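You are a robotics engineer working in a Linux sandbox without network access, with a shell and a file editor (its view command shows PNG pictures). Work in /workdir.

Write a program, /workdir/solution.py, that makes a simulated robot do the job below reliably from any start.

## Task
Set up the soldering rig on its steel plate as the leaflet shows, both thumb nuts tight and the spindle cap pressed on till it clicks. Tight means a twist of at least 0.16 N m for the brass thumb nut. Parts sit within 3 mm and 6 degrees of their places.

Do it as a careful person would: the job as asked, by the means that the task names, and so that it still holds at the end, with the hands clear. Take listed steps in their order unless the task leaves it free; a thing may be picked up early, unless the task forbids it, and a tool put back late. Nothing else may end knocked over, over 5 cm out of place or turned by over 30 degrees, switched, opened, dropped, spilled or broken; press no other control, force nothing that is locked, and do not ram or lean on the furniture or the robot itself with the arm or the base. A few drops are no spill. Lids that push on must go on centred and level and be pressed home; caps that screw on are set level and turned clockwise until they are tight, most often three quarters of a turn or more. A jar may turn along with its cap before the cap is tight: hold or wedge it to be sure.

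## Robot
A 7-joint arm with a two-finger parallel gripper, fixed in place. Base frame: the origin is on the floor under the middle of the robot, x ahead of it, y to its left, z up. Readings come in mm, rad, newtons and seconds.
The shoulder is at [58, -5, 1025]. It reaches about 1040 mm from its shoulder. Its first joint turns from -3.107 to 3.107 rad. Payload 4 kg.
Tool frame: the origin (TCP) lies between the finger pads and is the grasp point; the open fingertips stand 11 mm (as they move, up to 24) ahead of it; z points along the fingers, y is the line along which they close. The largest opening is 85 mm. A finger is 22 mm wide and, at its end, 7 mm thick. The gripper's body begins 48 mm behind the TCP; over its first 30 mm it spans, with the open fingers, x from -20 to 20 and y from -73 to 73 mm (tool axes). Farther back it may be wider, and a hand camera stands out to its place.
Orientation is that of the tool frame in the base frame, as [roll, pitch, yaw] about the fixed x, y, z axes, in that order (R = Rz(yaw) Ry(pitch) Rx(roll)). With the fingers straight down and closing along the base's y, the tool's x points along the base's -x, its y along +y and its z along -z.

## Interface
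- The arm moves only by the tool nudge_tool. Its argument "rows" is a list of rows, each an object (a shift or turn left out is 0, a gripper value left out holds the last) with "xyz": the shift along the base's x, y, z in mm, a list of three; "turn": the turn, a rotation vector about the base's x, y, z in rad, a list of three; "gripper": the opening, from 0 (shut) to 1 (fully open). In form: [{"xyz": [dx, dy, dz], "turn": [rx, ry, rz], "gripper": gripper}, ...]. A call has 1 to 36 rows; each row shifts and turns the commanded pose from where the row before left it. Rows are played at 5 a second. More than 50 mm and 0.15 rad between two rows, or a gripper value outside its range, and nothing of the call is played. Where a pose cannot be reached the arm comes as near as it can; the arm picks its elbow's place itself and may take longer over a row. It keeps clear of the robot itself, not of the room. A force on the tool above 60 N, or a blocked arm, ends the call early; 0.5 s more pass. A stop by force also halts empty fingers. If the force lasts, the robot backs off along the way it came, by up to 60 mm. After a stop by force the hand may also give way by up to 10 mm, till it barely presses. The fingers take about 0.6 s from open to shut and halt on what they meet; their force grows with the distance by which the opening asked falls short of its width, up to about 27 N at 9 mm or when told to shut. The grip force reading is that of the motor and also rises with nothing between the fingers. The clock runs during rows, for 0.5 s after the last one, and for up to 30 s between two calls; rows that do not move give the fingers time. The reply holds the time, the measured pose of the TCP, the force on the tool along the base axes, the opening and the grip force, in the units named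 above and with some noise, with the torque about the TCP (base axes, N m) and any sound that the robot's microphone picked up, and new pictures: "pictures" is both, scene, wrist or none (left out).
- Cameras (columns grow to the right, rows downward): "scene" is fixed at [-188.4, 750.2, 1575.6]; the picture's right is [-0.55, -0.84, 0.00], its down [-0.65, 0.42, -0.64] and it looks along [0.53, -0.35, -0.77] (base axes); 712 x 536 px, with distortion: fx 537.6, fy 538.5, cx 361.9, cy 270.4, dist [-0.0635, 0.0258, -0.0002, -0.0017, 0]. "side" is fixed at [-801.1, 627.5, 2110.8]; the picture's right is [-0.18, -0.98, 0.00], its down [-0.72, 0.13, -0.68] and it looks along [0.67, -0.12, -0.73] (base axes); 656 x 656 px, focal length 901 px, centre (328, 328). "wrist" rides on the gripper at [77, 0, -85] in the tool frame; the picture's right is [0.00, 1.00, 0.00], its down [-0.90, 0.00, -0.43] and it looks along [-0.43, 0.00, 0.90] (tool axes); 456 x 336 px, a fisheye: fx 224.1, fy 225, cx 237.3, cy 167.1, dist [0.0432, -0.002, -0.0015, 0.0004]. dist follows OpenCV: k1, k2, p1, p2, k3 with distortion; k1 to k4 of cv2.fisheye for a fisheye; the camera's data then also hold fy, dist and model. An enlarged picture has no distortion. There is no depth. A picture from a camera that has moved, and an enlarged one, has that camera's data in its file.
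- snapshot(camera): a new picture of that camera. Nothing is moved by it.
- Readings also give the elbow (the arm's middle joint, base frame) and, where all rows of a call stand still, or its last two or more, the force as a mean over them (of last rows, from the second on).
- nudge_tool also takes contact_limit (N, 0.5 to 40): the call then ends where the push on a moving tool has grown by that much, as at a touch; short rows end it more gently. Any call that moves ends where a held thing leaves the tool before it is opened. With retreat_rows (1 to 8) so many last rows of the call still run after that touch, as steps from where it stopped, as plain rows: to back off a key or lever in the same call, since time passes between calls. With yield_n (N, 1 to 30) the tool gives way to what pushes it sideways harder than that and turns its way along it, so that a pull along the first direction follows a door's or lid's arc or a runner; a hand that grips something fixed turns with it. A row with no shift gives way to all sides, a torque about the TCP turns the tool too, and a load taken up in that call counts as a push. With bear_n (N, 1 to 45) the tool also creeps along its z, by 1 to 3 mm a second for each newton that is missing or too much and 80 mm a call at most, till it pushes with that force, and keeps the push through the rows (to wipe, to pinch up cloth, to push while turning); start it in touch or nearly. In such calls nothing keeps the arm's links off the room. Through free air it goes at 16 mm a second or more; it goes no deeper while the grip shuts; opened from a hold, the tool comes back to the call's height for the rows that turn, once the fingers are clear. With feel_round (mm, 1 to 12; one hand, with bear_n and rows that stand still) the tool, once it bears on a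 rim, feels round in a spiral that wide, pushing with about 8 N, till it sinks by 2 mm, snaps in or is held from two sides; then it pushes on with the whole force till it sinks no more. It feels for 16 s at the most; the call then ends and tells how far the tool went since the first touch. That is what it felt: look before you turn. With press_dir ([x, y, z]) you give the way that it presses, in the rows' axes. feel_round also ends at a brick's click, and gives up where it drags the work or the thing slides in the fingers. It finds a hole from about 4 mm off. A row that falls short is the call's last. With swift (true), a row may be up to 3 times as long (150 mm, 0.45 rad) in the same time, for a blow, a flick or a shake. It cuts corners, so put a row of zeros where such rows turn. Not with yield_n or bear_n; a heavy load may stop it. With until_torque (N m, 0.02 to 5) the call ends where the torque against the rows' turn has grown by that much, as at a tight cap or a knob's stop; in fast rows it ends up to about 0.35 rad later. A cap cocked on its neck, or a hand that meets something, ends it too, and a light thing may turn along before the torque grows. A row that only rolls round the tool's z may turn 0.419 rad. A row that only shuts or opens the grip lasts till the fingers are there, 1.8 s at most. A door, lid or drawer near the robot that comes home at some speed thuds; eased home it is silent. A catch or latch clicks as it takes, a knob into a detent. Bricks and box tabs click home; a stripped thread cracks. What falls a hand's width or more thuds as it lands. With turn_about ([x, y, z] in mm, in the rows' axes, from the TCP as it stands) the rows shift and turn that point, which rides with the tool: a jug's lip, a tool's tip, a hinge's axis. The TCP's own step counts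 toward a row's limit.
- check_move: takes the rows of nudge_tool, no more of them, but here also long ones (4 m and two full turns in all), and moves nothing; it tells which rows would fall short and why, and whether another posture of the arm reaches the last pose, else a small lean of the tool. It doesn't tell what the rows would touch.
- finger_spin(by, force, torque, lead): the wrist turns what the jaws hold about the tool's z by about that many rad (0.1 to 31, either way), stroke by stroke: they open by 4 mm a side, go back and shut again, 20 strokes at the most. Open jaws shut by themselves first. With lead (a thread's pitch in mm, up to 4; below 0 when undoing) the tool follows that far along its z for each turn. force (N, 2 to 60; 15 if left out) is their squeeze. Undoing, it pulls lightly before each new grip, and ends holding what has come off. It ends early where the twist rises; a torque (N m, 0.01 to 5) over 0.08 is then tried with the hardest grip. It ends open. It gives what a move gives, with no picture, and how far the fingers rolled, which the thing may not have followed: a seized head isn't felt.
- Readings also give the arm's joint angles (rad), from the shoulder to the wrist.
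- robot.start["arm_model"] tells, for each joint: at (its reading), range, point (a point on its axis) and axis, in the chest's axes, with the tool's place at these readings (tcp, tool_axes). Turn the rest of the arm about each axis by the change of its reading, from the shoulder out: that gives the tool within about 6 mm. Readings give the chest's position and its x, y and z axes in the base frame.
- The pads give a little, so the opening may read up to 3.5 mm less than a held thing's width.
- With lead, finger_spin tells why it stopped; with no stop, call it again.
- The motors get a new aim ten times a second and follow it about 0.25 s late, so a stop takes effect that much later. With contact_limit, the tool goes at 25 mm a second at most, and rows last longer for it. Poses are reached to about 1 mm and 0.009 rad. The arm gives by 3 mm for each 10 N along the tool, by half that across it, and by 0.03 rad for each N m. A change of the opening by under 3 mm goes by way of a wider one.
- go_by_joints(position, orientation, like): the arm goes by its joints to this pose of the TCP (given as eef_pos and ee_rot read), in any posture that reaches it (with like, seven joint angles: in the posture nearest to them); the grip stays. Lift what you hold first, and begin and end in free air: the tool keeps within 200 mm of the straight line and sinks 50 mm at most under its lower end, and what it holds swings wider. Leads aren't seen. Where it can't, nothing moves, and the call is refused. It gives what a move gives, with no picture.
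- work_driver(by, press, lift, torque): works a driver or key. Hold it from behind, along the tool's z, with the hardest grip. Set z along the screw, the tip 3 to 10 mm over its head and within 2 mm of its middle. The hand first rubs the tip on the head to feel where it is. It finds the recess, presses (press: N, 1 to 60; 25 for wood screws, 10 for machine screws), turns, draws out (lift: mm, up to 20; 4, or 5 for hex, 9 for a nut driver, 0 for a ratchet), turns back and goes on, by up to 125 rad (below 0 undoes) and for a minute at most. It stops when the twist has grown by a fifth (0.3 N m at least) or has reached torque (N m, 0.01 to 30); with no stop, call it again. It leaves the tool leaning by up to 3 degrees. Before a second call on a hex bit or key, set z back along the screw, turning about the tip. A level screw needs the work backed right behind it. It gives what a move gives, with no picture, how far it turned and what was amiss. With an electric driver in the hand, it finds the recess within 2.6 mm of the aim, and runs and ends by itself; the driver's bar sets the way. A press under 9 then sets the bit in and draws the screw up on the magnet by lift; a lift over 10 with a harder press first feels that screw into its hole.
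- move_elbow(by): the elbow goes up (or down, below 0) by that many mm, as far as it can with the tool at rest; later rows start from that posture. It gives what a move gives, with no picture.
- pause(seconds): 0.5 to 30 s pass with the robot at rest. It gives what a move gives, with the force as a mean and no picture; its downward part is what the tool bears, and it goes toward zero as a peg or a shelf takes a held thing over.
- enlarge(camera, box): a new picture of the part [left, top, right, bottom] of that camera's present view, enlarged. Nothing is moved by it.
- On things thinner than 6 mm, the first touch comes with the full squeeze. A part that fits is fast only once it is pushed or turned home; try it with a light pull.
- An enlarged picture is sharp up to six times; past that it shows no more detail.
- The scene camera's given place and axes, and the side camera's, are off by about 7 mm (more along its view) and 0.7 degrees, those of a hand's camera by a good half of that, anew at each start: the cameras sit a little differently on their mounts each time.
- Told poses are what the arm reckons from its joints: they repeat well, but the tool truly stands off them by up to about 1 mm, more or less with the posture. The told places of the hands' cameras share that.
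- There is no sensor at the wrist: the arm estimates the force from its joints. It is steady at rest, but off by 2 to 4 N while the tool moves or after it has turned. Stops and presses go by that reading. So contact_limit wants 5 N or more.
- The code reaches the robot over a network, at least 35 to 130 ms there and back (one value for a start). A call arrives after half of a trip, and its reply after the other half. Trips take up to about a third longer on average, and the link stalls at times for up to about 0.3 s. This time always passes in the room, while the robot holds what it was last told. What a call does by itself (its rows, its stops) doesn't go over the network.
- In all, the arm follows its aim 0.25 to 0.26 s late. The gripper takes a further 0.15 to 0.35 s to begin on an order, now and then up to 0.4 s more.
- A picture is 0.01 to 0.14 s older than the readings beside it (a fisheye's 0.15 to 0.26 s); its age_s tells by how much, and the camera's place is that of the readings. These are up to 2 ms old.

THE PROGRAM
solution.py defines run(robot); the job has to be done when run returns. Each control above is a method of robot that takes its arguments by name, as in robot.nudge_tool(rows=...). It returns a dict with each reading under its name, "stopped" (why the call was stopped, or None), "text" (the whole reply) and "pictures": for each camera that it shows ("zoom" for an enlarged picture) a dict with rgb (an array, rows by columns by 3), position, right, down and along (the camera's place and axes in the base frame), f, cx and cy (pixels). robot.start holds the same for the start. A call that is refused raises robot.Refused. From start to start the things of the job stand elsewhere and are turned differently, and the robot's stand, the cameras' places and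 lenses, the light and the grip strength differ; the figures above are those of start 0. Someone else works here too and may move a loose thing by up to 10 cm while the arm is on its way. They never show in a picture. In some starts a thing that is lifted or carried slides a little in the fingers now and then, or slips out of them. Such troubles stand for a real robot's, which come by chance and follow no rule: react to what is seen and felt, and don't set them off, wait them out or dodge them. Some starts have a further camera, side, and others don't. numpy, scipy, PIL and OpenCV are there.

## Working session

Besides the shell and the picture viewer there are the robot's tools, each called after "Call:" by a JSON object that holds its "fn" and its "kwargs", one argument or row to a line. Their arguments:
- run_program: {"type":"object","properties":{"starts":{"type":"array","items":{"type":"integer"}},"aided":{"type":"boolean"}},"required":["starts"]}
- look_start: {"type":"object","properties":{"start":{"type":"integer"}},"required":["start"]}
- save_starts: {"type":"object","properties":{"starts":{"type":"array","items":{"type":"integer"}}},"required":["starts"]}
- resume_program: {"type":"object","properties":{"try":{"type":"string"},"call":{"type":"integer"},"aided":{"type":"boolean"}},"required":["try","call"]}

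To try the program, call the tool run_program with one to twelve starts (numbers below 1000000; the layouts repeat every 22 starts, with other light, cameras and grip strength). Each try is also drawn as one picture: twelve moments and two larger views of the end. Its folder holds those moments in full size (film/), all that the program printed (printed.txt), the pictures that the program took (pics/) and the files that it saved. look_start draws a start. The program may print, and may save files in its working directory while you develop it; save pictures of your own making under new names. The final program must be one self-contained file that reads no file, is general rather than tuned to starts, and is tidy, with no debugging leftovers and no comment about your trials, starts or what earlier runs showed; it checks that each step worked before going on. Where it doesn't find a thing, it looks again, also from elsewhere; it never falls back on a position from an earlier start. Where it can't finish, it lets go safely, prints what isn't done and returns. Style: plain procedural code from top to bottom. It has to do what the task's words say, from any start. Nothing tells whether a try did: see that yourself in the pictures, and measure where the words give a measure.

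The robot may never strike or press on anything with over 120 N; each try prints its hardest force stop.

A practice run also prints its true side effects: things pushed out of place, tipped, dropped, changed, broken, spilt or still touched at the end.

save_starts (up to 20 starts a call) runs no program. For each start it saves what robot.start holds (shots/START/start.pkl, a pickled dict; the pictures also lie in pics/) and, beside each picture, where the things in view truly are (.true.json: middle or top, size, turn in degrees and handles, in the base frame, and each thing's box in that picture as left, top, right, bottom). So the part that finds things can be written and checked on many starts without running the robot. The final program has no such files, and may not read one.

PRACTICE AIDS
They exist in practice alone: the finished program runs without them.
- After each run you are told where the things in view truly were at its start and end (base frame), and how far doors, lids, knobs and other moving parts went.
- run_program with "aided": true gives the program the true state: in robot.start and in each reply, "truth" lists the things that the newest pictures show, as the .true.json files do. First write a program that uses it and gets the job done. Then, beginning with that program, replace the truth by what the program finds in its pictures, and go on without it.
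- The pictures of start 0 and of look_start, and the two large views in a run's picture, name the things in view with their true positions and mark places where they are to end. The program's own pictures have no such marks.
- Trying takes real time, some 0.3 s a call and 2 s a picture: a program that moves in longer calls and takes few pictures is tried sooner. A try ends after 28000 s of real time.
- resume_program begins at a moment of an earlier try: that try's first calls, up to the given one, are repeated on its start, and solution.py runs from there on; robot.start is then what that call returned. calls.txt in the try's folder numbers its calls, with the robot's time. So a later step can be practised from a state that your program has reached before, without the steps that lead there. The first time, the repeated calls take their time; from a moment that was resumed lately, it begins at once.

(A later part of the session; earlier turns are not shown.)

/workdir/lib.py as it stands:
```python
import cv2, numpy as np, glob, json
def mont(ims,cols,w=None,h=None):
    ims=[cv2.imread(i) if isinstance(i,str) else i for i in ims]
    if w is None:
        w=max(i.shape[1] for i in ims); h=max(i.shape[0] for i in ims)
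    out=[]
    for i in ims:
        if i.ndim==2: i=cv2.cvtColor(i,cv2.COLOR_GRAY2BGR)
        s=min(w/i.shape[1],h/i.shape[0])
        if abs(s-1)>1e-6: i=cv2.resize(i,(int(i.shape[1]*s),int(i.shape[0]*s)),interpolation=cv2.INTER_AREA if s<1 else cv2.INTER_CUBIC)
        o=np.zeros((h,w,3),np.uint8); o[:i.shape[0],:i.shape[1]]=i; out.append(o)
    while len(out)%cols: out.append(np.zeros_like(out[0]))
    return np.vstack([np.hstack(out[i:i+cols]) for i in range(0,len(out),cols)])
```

View /workdir/pics/c0.png

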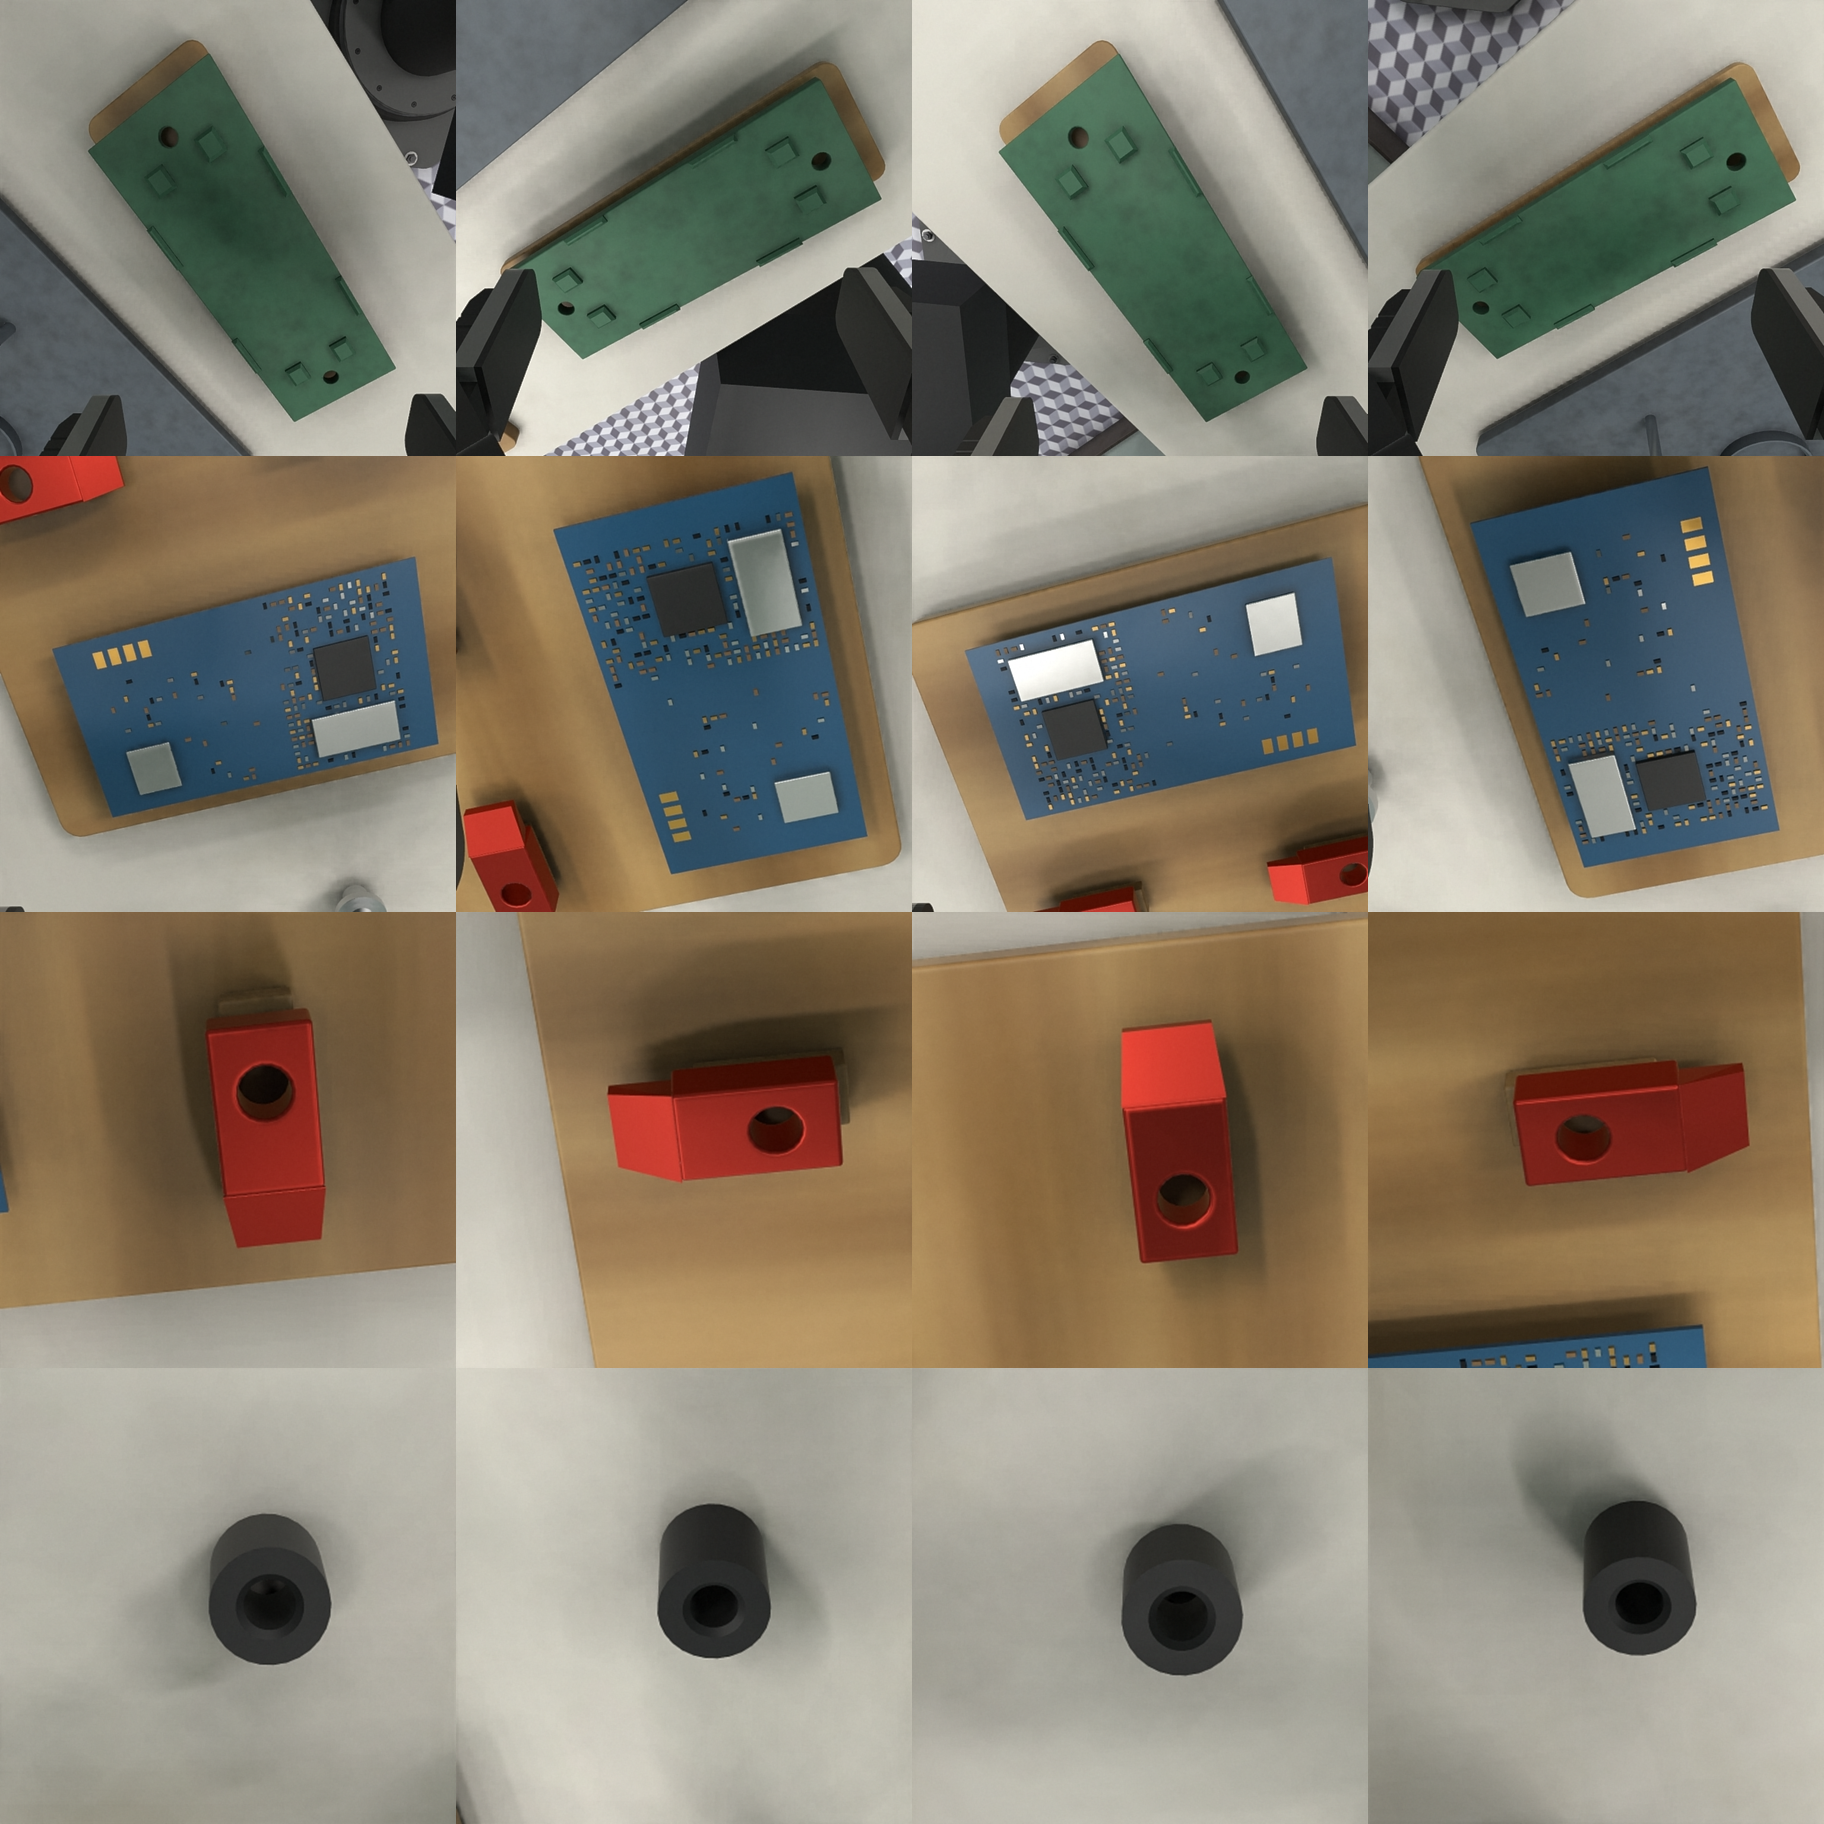

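View /workdir/pics/c1.png

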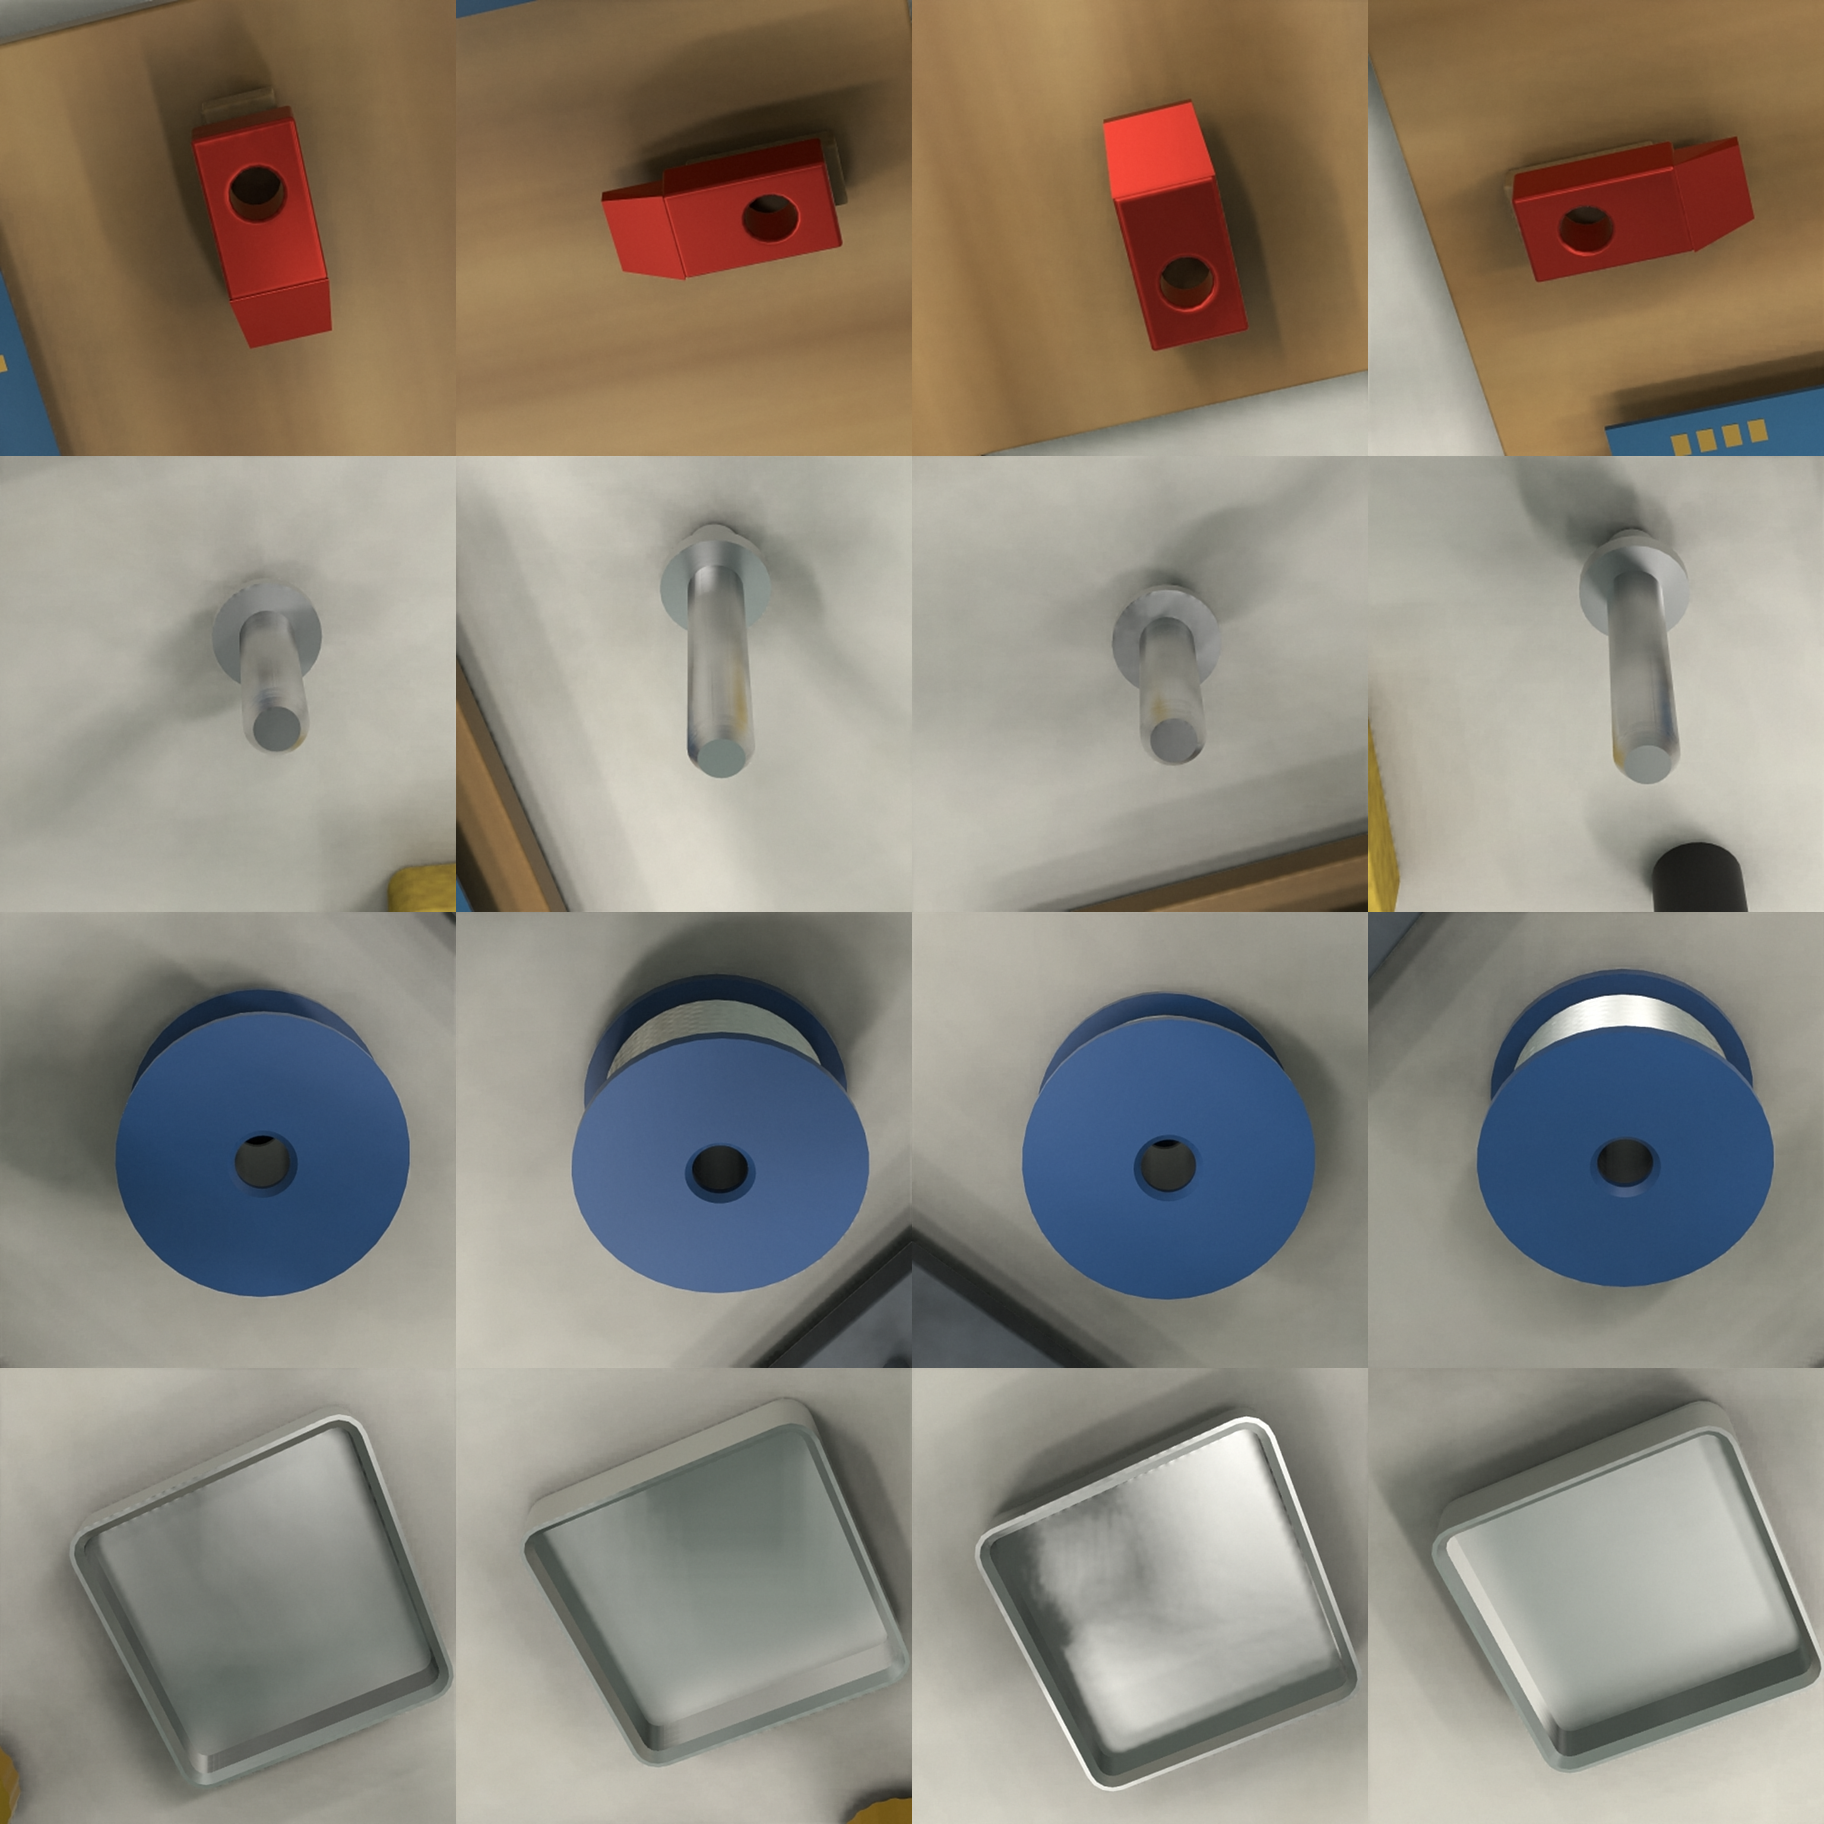

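View /workdir/pics/c2.png

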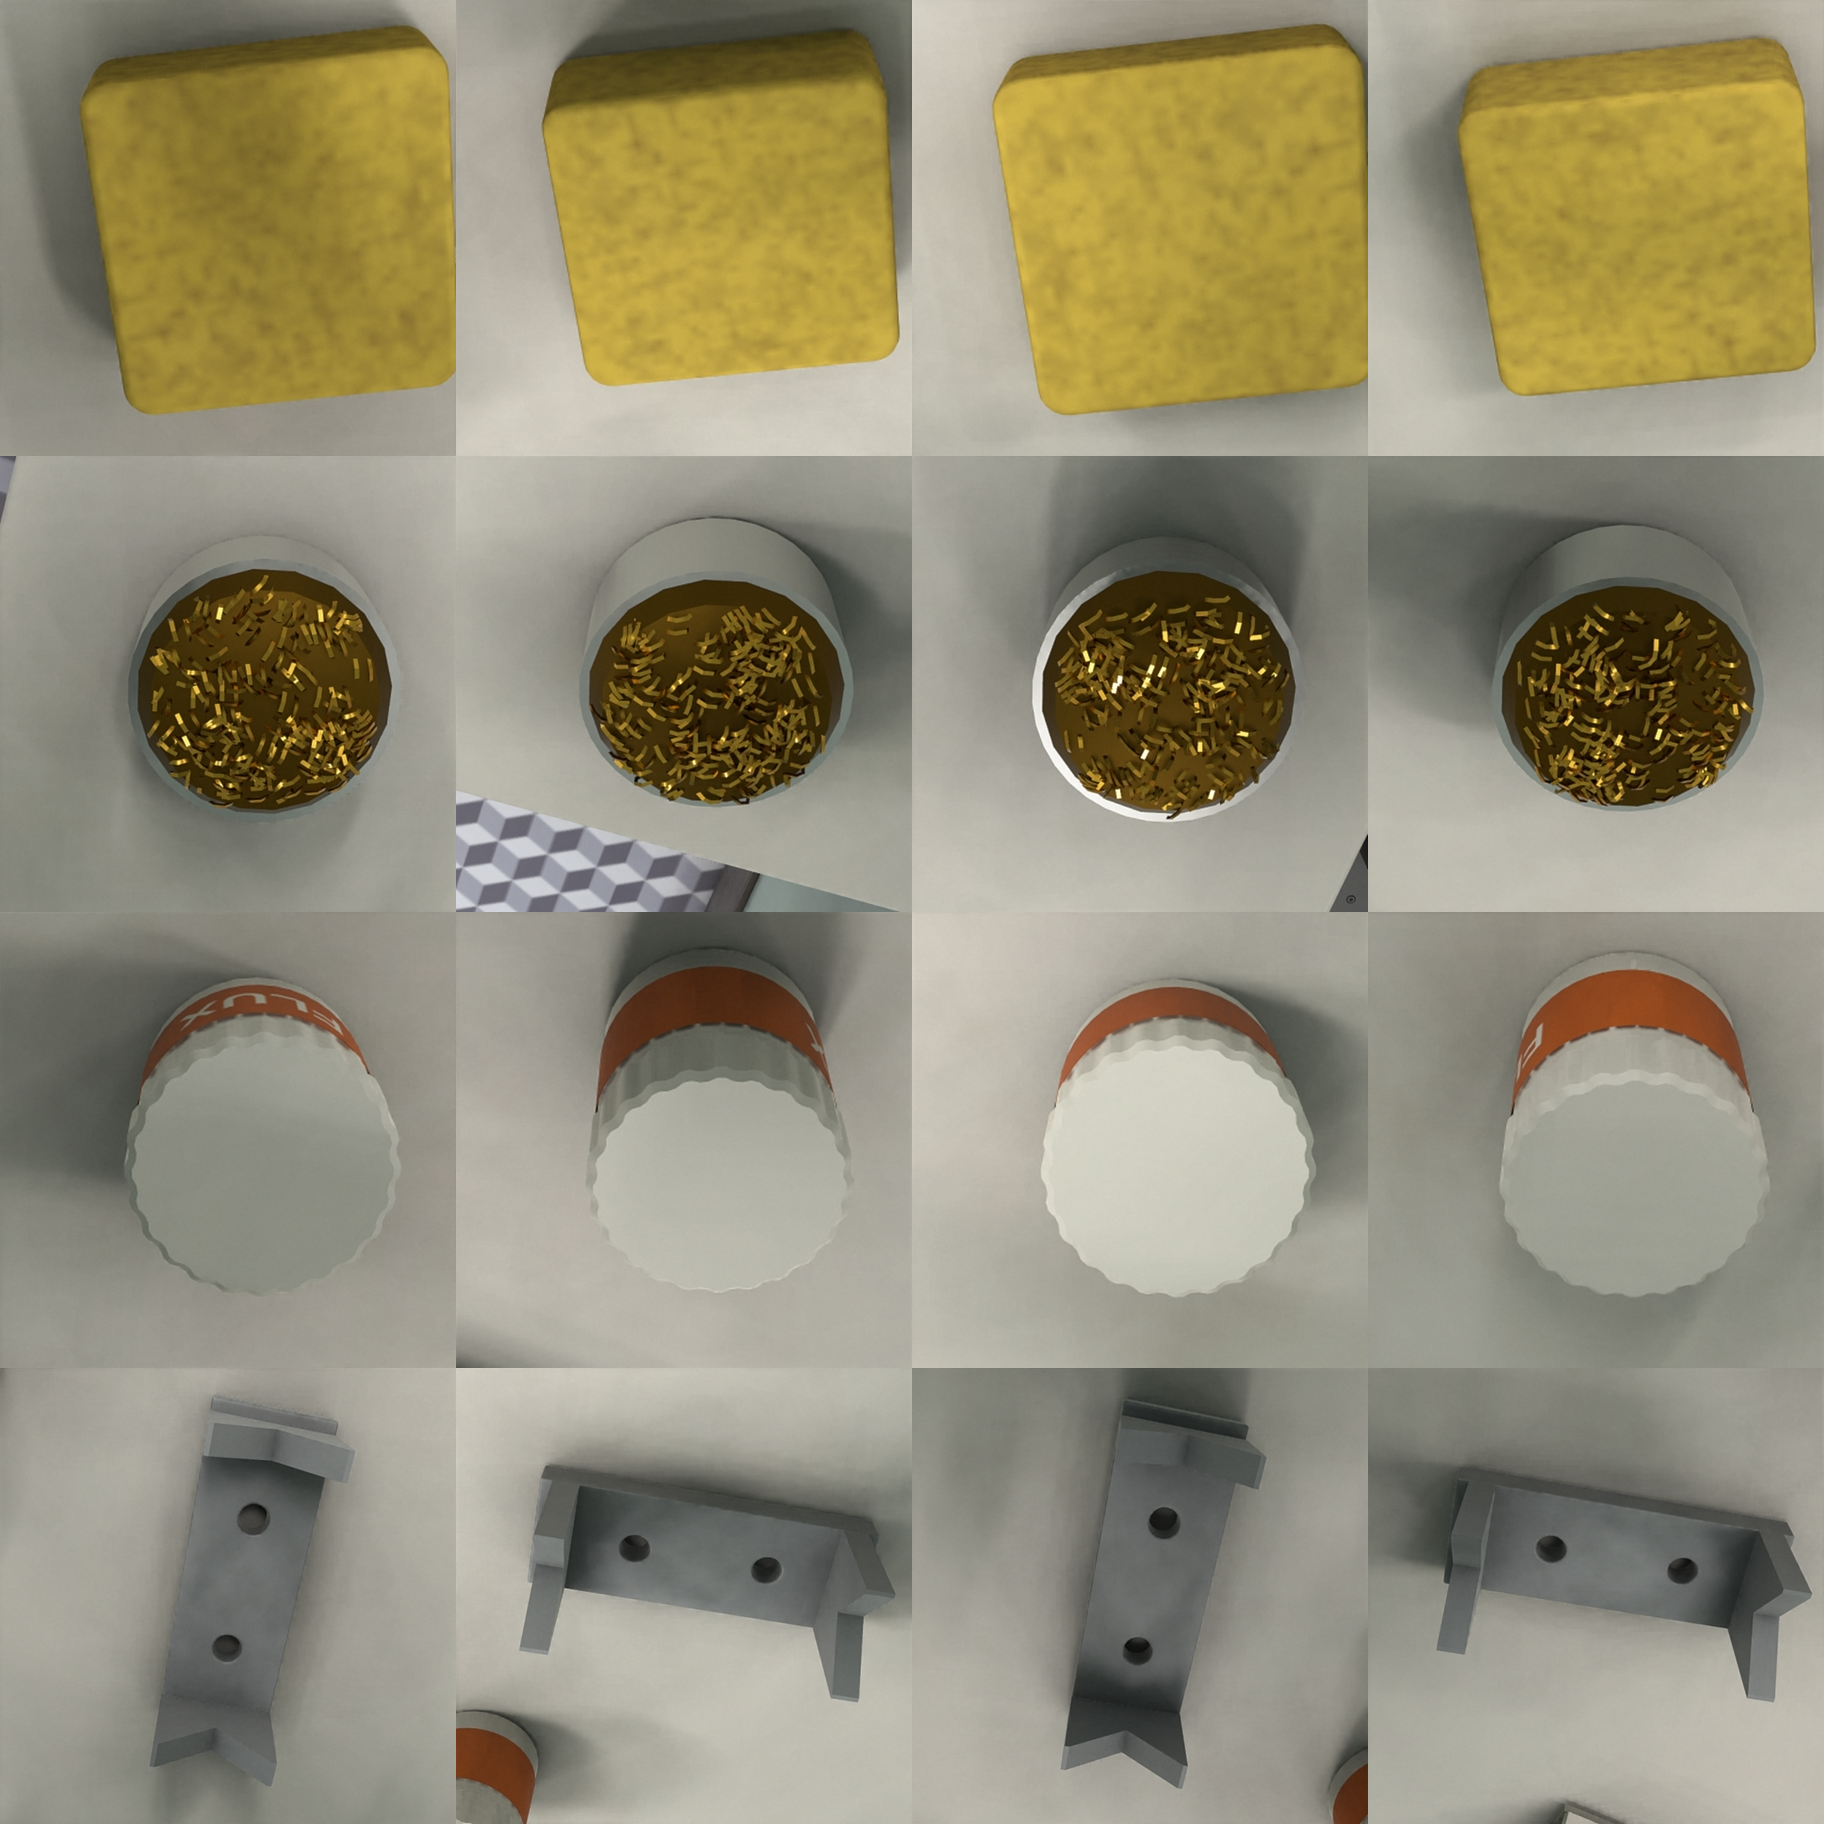

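View /workdir/pics/c3.png

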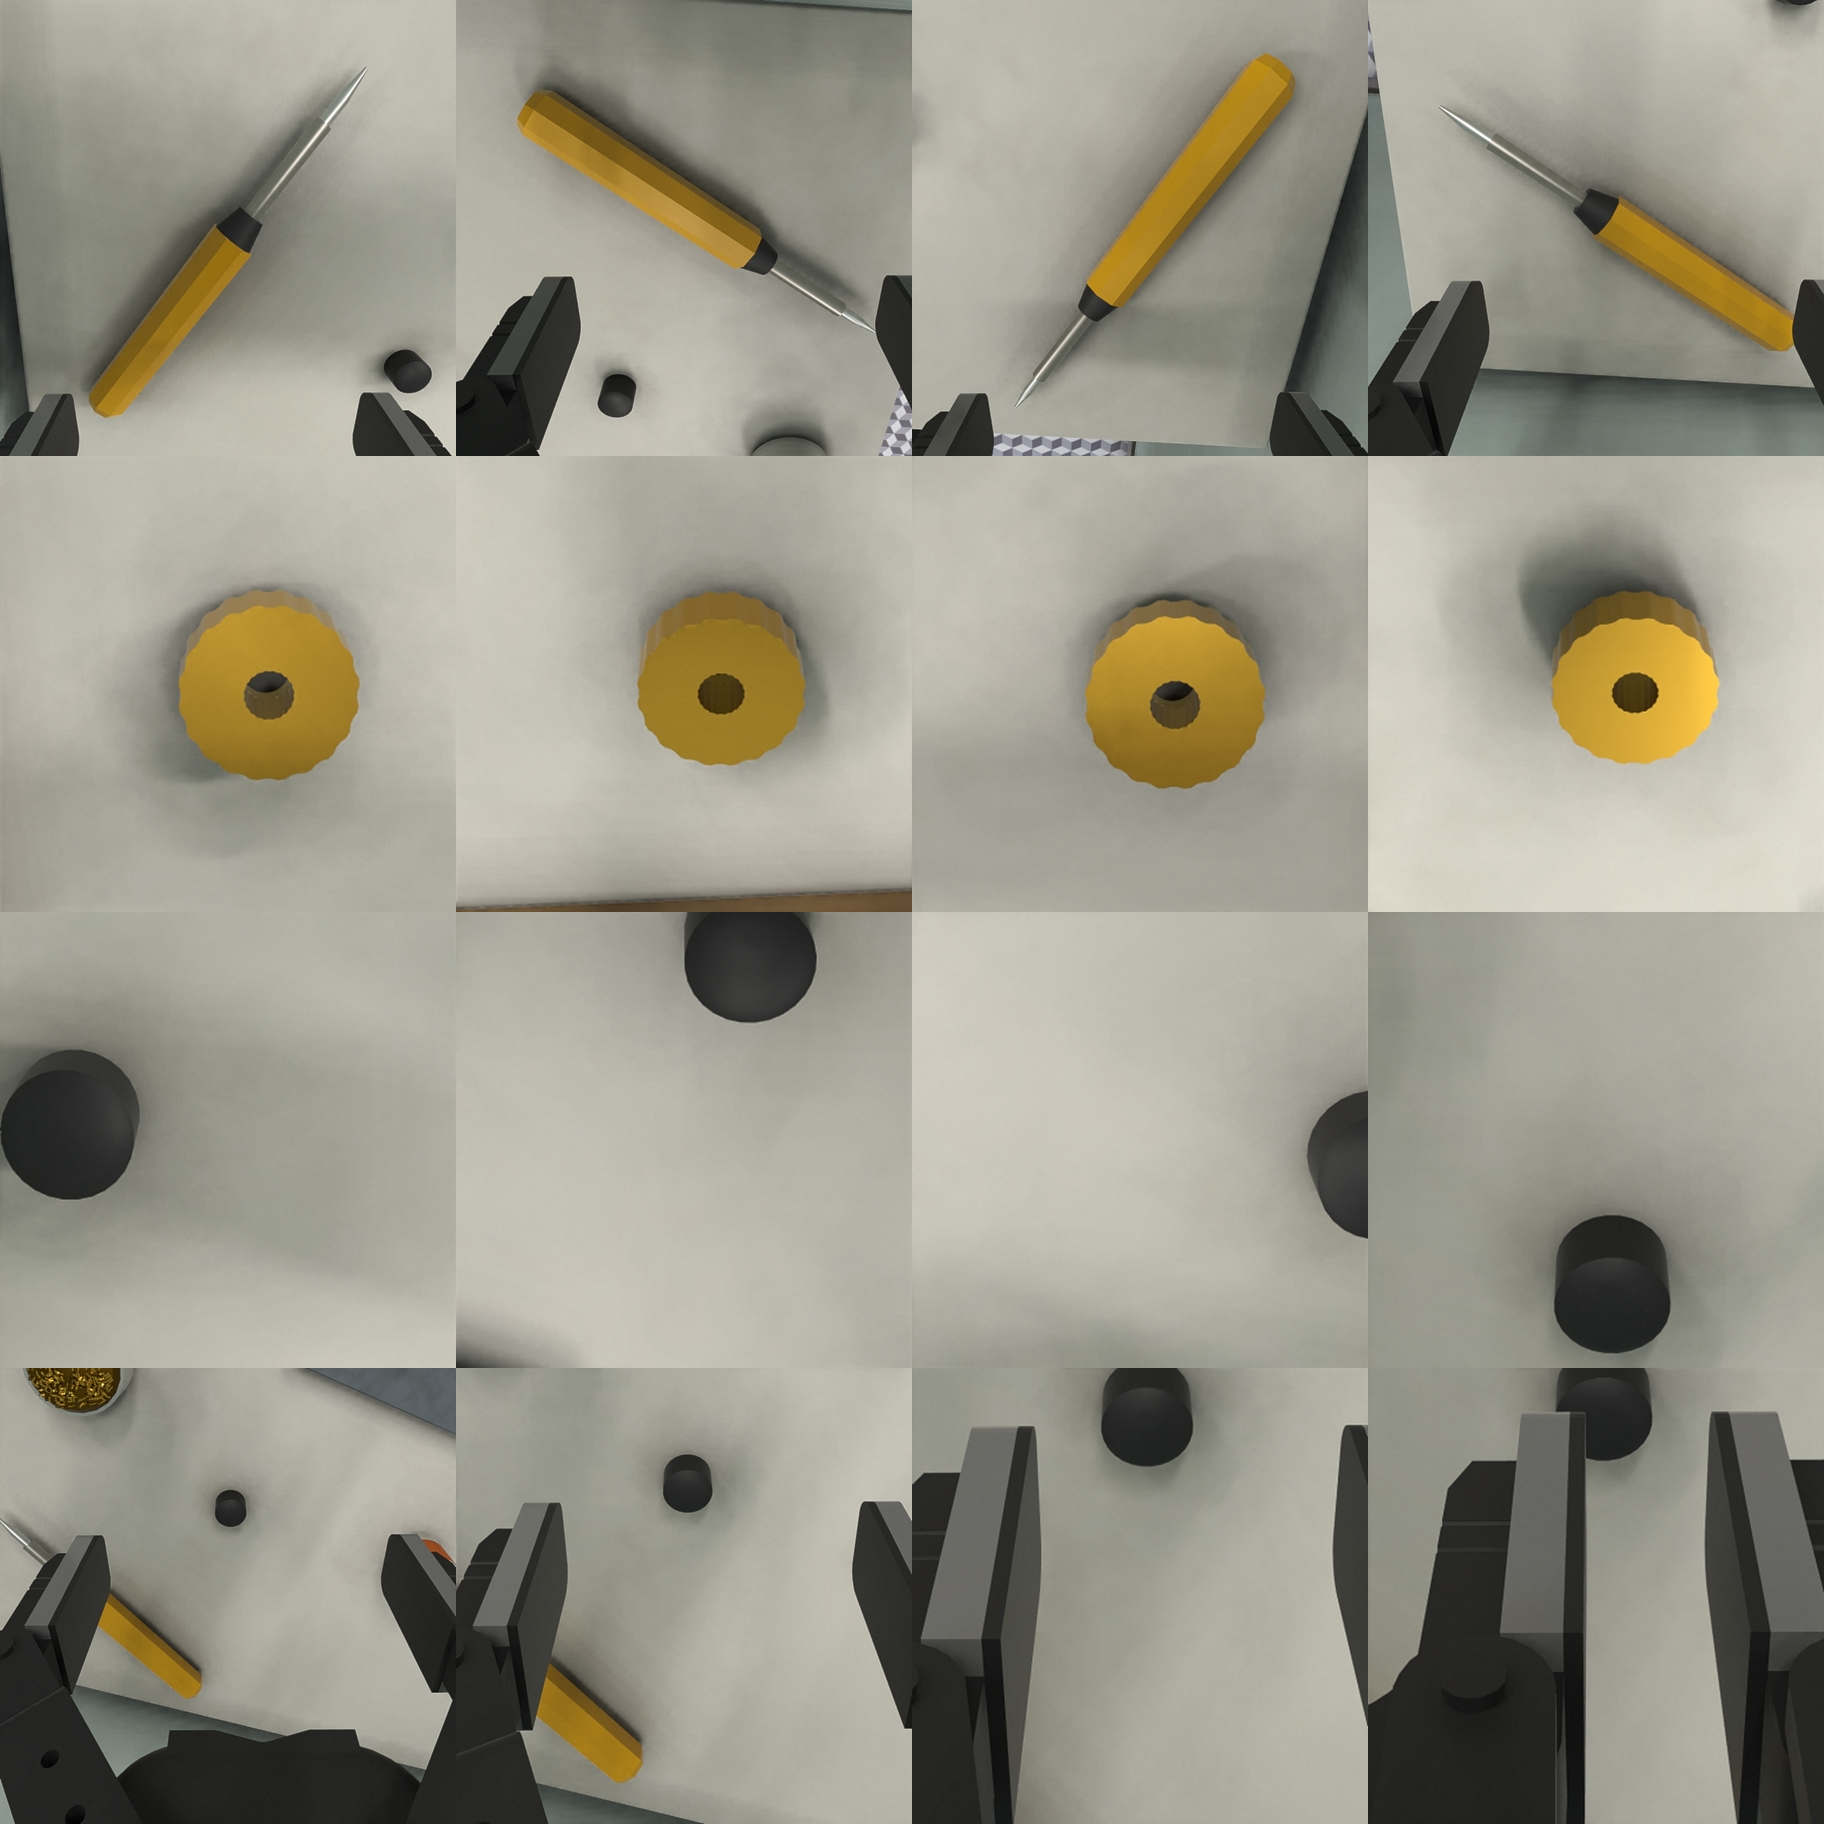

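```bash
mkdir -p /workdir/src; cd /workdir; cat > src/10_geom.py <<'E'
# ---------------------------------------------------------------- poses and meshes

def pose(position=(0, 0, 0), turn=(0, 0, 0)):
    """A 4x4 pose from a position and a rotation vector."""
    T = np.eye(4)
    T[:3, :3] = cv2.Rodrigues(np.array(turn, float))[0]
    T[:3, 3] = position
    return T


def flat(x, y, z, yaw=0.0):
    return pose((x, y, z), (0, 0, yaw))


def apply(T, points):
    return np.asarray(points, float) @ T[:3, :3].T + T[:3, 3]


def moved(T, shift=(0, 0, 0), turn=(0, 0, 0)):
    """T shifted along, and turned on the spot about, the axes of its parent frame."""
    out = pose(turn=turn) @ T
    out[:3, 3] = T[:3, 3] + shift
    return out


def turn_between(A, B):
    return Rotation.from_matrix(B[:3, :3] @ A[:3, :3].T).as_rotvec()


def yaw_of(T):
    return np.arctan2(T[1, 0], T[0, 0])


def lean_of(T):
    return np.arccos(np.clip(T[2, 2], -1, 1))


def wrap(angle):
    return (angle + np.pi) % (2 * np.pi) - np.pi


def ring(a, b, r, z, x=0.0, y=0.0):
    """A level rectangle with half sides a and b and corner radius r."""
    quarter = np.repeat(np.arange(4), 9)
    angle = (quarter + np.tile(np.linspace(0, 1, 9), 4)) * np.pi / 2
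    return np.c_[x + np.array([1, -1, -1, 1])[quarter] * (a - r) + r * np.cos(angle),
                 y + np.array([1, 1, -1, -1])[quarter] * (b - r) + r * np.sin(angle),
                 np.full(36, z)]


def skin(colour, rings, T=np.eye(4)):
    """Coloured triangles that join the rings, taken up the outside and down the inside."""
    colours = colour.split() if " " in colour else [colour] * (len(rings) - 1)
    out = []
    for low, high, name in zip(rings, rings[1:], colours):
        low, high = apply(T, low), apply(T, high)
        low_next, high_next = np.roll(low, -1, 0), np.roll(high, -1, 0)
        out += [(t, name) for t in np.stack([low, low_next, high_next], 1)]
        out += [(t, name) for t in np.stack([low, high_next, high], 1)]
    return out


def lathe(colour, profile, x=0.0, y=0.0, T=np.eye(4)):
    return skin(colour, [ring(r, r, r, z, x, y) for r, z in profile], T)


def block(colour, a, b, bottom, top, x=0.0, y=0.0, r=0.0, T=np.eye(4)):
    return skin(colour, [ring(0, 0, 0, bottom, x, y), ring(a, b, r, bottom, x, y),
                         ring(a, b, r, top, x, y), ring(0, 0, 0, top, x, y)], T)


def patch(colour, a, b, r, z, x=0.0, y=0.0):
    """A flat mark on a top face, such as the mouth of a hole."""
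    return skin(colour, [ring(a, b, r, z + 0.02, x, y), ring(0, 0, 0, z + 0.02, x, y)])


def mesh(triangles):
    """Faces and edges of a shape. An edge's weight says how plainly it shows as a crease."""
    tri = np.array([t for t, _ in triangles])
    colour = np.array([list(COLOURS).index(c) for _, c in triangles])
    normal = np.cross(tri[:, 1] - tri[:, 0], tri[:, 2] - tri[:, 0])
    area = np.linalg.norm(normal, axis=1)
    real = area > 1e-6
    tri, colour, normal, area = tri[real], colour[real], normal[real] / area[real, None], area[real]
    sides = {}
    for face, corners in enumerate((np.round(tri + 1e-5, 3) + 0.0).tolist()):
        for k in range(3):
            key = frozenset((tuple(corners[k]), tuple(corners[k - 1])))
            sides.setdefault(key, [tri[face, [k, k - 1]]]).append(face)
    ends = np.array([s[0] for s in sides.values()])
    faces = np.array([(s[1], s[-1]) for s in sides.values()])
    bend = (normal[faces[:, 0]] * normal[faces[:, 1]]).sum(1)
    border = (faces[:, 0] == faces[:, 1]) | (colour[faces[:, 0]] != colour[faces[:, 1]])
    keep = border | (bend < 0.9999)
    return dict(tri=tri, colour=colour, normal=normal, area=area, ends=ends[keep], faces=faces[keep],
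                crease=np.where(border, 1.0, 0.35 * (bend < 0.88))[keep],
                corners=np.unique(np.round(tri.reshape(-1, 3), 2), axis=0))


E
cat > src/30_fit.py <<'E'
# ---------------------------------------------------------------- matching shapes to pictures

def project(view, points):
    """Pixels of points that are given in the camera's frame."""
    return view["f"] * points[..., :2] / np.maximum(points[..., 2:], 1e-3) + view["centre"]


def in_picture(view, pixels, margin=2):
    return ((pixels >= margin) & (pixels <= np.array(view["rgb"].shape[1::-1]) - 1 - margin)).all(-1)


def unhidden(points, bodies):
    """Which points the camera sees past the bodies, each a mesh with its pose in the camera's frame."""
    seen = points[:, 2] > 5
    rays = points[:, :2] / np.maximum(points[:, 2:], 1e-3)
    for shape, T in bodies:
        tri, normal = apply(T, shape["tri"]), shape["normal"] @ T[:3, :3].T
        offset = (tri[:, 0] * normal).sum(1)
        front = (offset < 0) & (tri[:, :, 2].min(1) > 1)
        tri, normal, offset = tri[front], normal[front], offset[front]
        outline = tri[:, :, :2] / tri[:, :, 2:]
        low, high = outline.min(1), outline.max(1)
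        i, k = np.nonzero((rays[:, :1] > low[:, 0]) & (rays[:, :1] < high[:, 0])
                          & (rays[:, 1:] > low[:, 1]) & (rays[:, 1:] < high[:, 1]))
        a = outline[k] - rays[i, None]
        b = np.roll(a, -1, 1)
        inside = (a[:, :, 0] * b[:, :, 1] - a[:, :, 1] * b[:, :, 0] <= 1e-12).all(1)
        along = np.minimum((points[i] * normal[k]).sum(1), -1e-9)
        seen[i[inside & (offset[k] / along < 1 - 0.4 / points[i, 2])]] = False
    return seen


def edge_points(view, shape, T, count, covers=()):
    """Evenly spread points on the edges that show: (points on the shape, pixels, normals, weights)."""
    front = (apply(T, shape["tri"][:, 0]) * (shape["normal"] @ T[:3, :3].T)).sum(1) < 0
    facing = front[shape["faces"]]
    weight = np.where(facing[:, 0] != facing[:, 1], 1.0, shape["crease"] * facing[:, 0])
    ends = apply(T, shape["ends"])
    weight *= ends[:, :, 2].min(1) > 5
    along = project(view, ends[:, 1]) - project(view, ends[:, 0])
    length = np.linalg.norm(shape["ends"][:, 1] - shape["ends"][:, 0], axis=1) * (weight > 0)
    total = np.cumsum(length)
    spots = (np.arange(count) + 0.5) / count * total[-1]
    k = np.minimum(np.searchsorted(total, spots), len(total) - 1)
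    share = ((total[k] - spots) / np.maximum(length[k], 1e-9))[:, None]
    points = shape["ends"][k, 0] * share + shape["ends"][k, 1] * (1 - share)
    pixels = project(view, apply(T, points))
    normals = along[k, ::-1] * [1, -1] / np.maximum(np.linalg.norm(along[k], axis=1), 1e-9)[:, None]
    keep = (weight[k] > 0) & in_picture(view, pixels) & unhidden(apply(T, points), [(shape, T), *covers])
    return points[keep], pixels[keep], normals[keep], weight[k][keep]


def sample(image, pixels):
    pixels = pixels.astype(np.float32)
    return cv2.remap(image, pixels[..., 0], pixels[..., 1], cv2.INTER_LINEAR, borderMode=cv2.BORDER_REPLICATE)


def slopes(rgb, blur):
    """Slopes across and down the picture, and the slope that its grain alone reaches."""
    smooth = cv2.GaussianBlur(np.sqrt(rgb.astype(np.float32) + 8), (0, 0), blur)
    across, down = (cv2.Sobel(smooth, cv2.CV_32F, dx, 1 - dx, scale=1 / 8) for dx in (1, 0))
    grain = np.percentile(np.sqrt((across[::3, ::3] ** 2 + down[::3, ::3] ** 2).sum(2)), 35)
    return across, down, max(2.0 * float(grain), 0.05)


def edges_near(view, pixels, normals, reach):
    """Picture edges that run like the model's, along each normal: their offsets and their plainness."""
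    steps = np.arange(-np.ceil(reach) - 1, np.ceil(reach) + 2)
    line = pixels[:, None] + steps[None, :, None] * normals[:, None]
    across, down, grain = view["slopes"]
    gx, gy = sample(across, line), sample(down, line)
    slope = np.sqrt(((gx * normals[:, None, :1] + gy * normals[:, None, 1:]) ** 2).sum(2))
    aligned = slope ** 2 / ((gx ** 2 + gy ** 2).sum(2) + 1e-9)
    before, here, after = slope[:, :-2], slope[:, 1:-1], slope[:, 2:]
    peak = (here > before) & (here >= after) & in_picture(view, line[:, 1:-1])
    offset = steps[1:-1] + peak * 0.5 * (before - after) / np.minimum(before - 2 * here + after, -1e-9)
    plain = peak * aligned[:, 1:-1] ** 3 * here ** 2 / (here ** 2 + (2 * grain) ** 2)
    return offset, plain * (0.5 + 0.5 * here / (here.max(1, keepdims=True) + 1e-9))


def fit(terms, spread, blurs, count=400):
    """Find the parameters that lay the shapes' edges on the pictures' edges.

    A term is (view, mesh, parameters -> pose in the camera's frame, covering bodies); spread is how far each
    parameter may be off, and blurs are the shrinking distances (mm) within which edges attract.
    """
    x = np.zeros(len(spread))
    stiffness = np.diag(1 / np.square(spread))
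    for blur in blurs:
        matches = []
        for view, shape, place, covers in terms:
            T = place(x)
            points, pixels, normals, weight = edge_points(view, shape, T, count, covers)
            if len(points) < 8:
                continue
            size = np.median(apply(T, points)[:, 2]) / view["f"]
            width = max(blur / size, 0.7)
            rates = [((project(view, apply(place(x + step), points)) - pixels) * normals).sum(1) / step.sum()
                     for step in np.diag(spread) * 1e-3]
            matches.append((*edges_near(view, pixels, normals, 3 * width), np.array(rates).T, weight, width))
        change = np.zeros(len(x))
        for _ in range(6):
            A, b = stiffness.copy(), -stiffness @ x
            for offset, plain, rates, weight, width in matches:
                pull = plain * np.exp(-0.5 * ((offset - (rates @ change)[:, None]) / width) ** 2)
                total = pull.sum(1) + 1e-9
                trust = weight * total / (total + 0.3) / (4 + 2 * width ** 2)
                A += rates.T @ (trust[:, None] * rates)
                b += rates.T @ (trust * (pull * offset).sum(1) / total)
            change = np.linalg.solve(A, b)
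        x = x + change
    return x


def support(view, shape, T, covers=(), slack=0.45):
    """The share of the shape's visible edges that the picture confirms, and how many points that rests on."""
    points, pixels, normals, weight = edge_points(view, shape, T, 400, covers)
    if len(points) < 8:
        return 0.0, 0
    width = max(slack * view["f"] / np.median(apply(T, points)[:, 2]), 1.0)
    offset, plain = edges_near(view, pixels, normals, 2 * width)
    found = (plain * np.exp(-0.5 * (offset / width) ** 2)).max(1)
    return float(found @ weight / weight.sum()), len(points)


E
cat > dev.py <<'E'
import numpy as np, cv2, pickle, glob, json, time, sys
from scipy.spatial.transform import Rotation
from lib import mont
np.set_printoptions(precision=2, suppress=True, linewidth=200)
COLOURS={k:0 for k in 'black steel grey white brass sponge amber wood red orange blue green wool shiny'.split()}
exec(open('/workdir/src/10_geom.py').read()); exec(open('/workdir/src/30_fit.py').read())
def mkview(z):
    T=np.eye(4); T[:3,:3]=Rotation.from_matrix(np.c_[z['right'],z['down'],z['along']]).as_matrix(); T[:3,3]=z['position']
    H=np.eye(4); H[:3,:3]=Rotation.from_euler('xyz',z['rot']).as_matrix(); H[:3,3]=z['p']
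    return dict(rgb=z['rgb'],f=z['f'],centre=np.array([z['cx'],z['cy']]),told=T,hand=H,slopes=slopes(z['rgb'],1.0),tag=z['tag'],width=z['width'])
def draw(view,items,scale=1,covers=(),img=None):
    im=view['rgb'][...,::-1].copy() if img is None else img
    if scale!=1 and img is None: im=cv2.resize(im,None,fx=scale,fy=scale,interpolation=cv2.INTER_CUBIC)
    for shape,T in items:
        p,px,n,w=edge_points(view,shape,T,500,covers)
        for q,ww in zip(px,w): cv2.circle(im,tuple(int(v) for v in np.round(((q+.5)*scale-.5)*16)),10,(255,0,255) if ww>.5 else (255,255,0),-1,cv2.LINE_AA,4)
    return im
def ortho(view,T,half,res,z=0):
    X,Y=np.meshgrid(np.arange(-half[0],half[0],res),np.arange(half[1],-half[1],-res))
    return sample(view['rgb'][...,::-1].copy(),project(view,apply(T,np.stack([X,Y,X*0+z],-1))))
inv=np.linalg.inv
E
cat > m1.py <<'E'
from dev import *
L=pickle.load(open('runs/006_start8/log.pkl','rb')); V=[mkview(z) for z in L]
for v in V[:3]+V[-2:]:
    M=inv(v['hand'])@v['told']; print(M[:3,3],Rotation.from_matrix(M[:3,:3]).as_rotvec()*180/np.pi)
plate=mesh(block('steel',120,88,0,8,r=8))
P0=flat(392,341,740,np.radians(-47))
terms=[(v,plate,(lambda x,v=v: inv(v['told']@pose(x[:3],x[3:6]))@moved(P0,(x[6],x[7],0),(0,0,x[8]))),()) for v in V[:8]]
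t=time.time(); x=fit(terms,[5,5,5,.01,.01,.01,1,1,.02],[5,3,1.5,.8,.4,.3]); print(x[:3],np.degrees(x[3:6]),x[6:8],np.degrees(x[8]),time.time()-t)
print([support(v,plate,f(x)) for v,_,f,_ in terms])
im=np.mean([ortho(v,f(x),(125,92),.25,8) for v,_,f,_ in terms[::2]],0)
im=np.clip((im-50)*3,0,255).astype('u1')
for k in range(-120,121,20): cv2.putText(im,str(k),(int((k+125)*4)-10,12),0,.4,(0,255,255)); cv2.line(im,(int((k+125)*4),14),(int((k+125)*4),24),(0,255,255))
for k in range(-80,81,20): cv2.putText(im,str(k),(0,int((92-k)*4)),0,.4,(0,255,255)); cv2.line(im,(20,int((92-k)*4)),(30,int((92-k)*4)),(0,255,255))
cv2.imwrite('pics/a.png',im)
E
python3 m1.py
```

```text
[ 76.23   0.54 -83.96] [-19.94 -19.96  88.44]
[ 76.33   0.71 -84.15] [-19.89 -20.03  88.42]
[ 77.57   0.62 -83.84] [-20.04 -20.1   88.44]
[ 76.76   0.89 -83.95] [-19.95 -20.01  88.39]
[ 76.76   0.89 -83.95] [-19.95 -20.01  88.39]
[-5.59  1.42 -5.2 ] [-0.    0.2   0.22] [0.67 0.09] 0.20353319909348588 0.21743345260620117
[(0.9460227672986022, 400), (0.8115111889760419, 197), (0.9031593238897603, 400), (0.7924606062768984, 188), (0.929850796596434, 400), (0.7287792627851615, 197), (0.9443157649824248, 400), (0.6716918530911129, 187)]
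```

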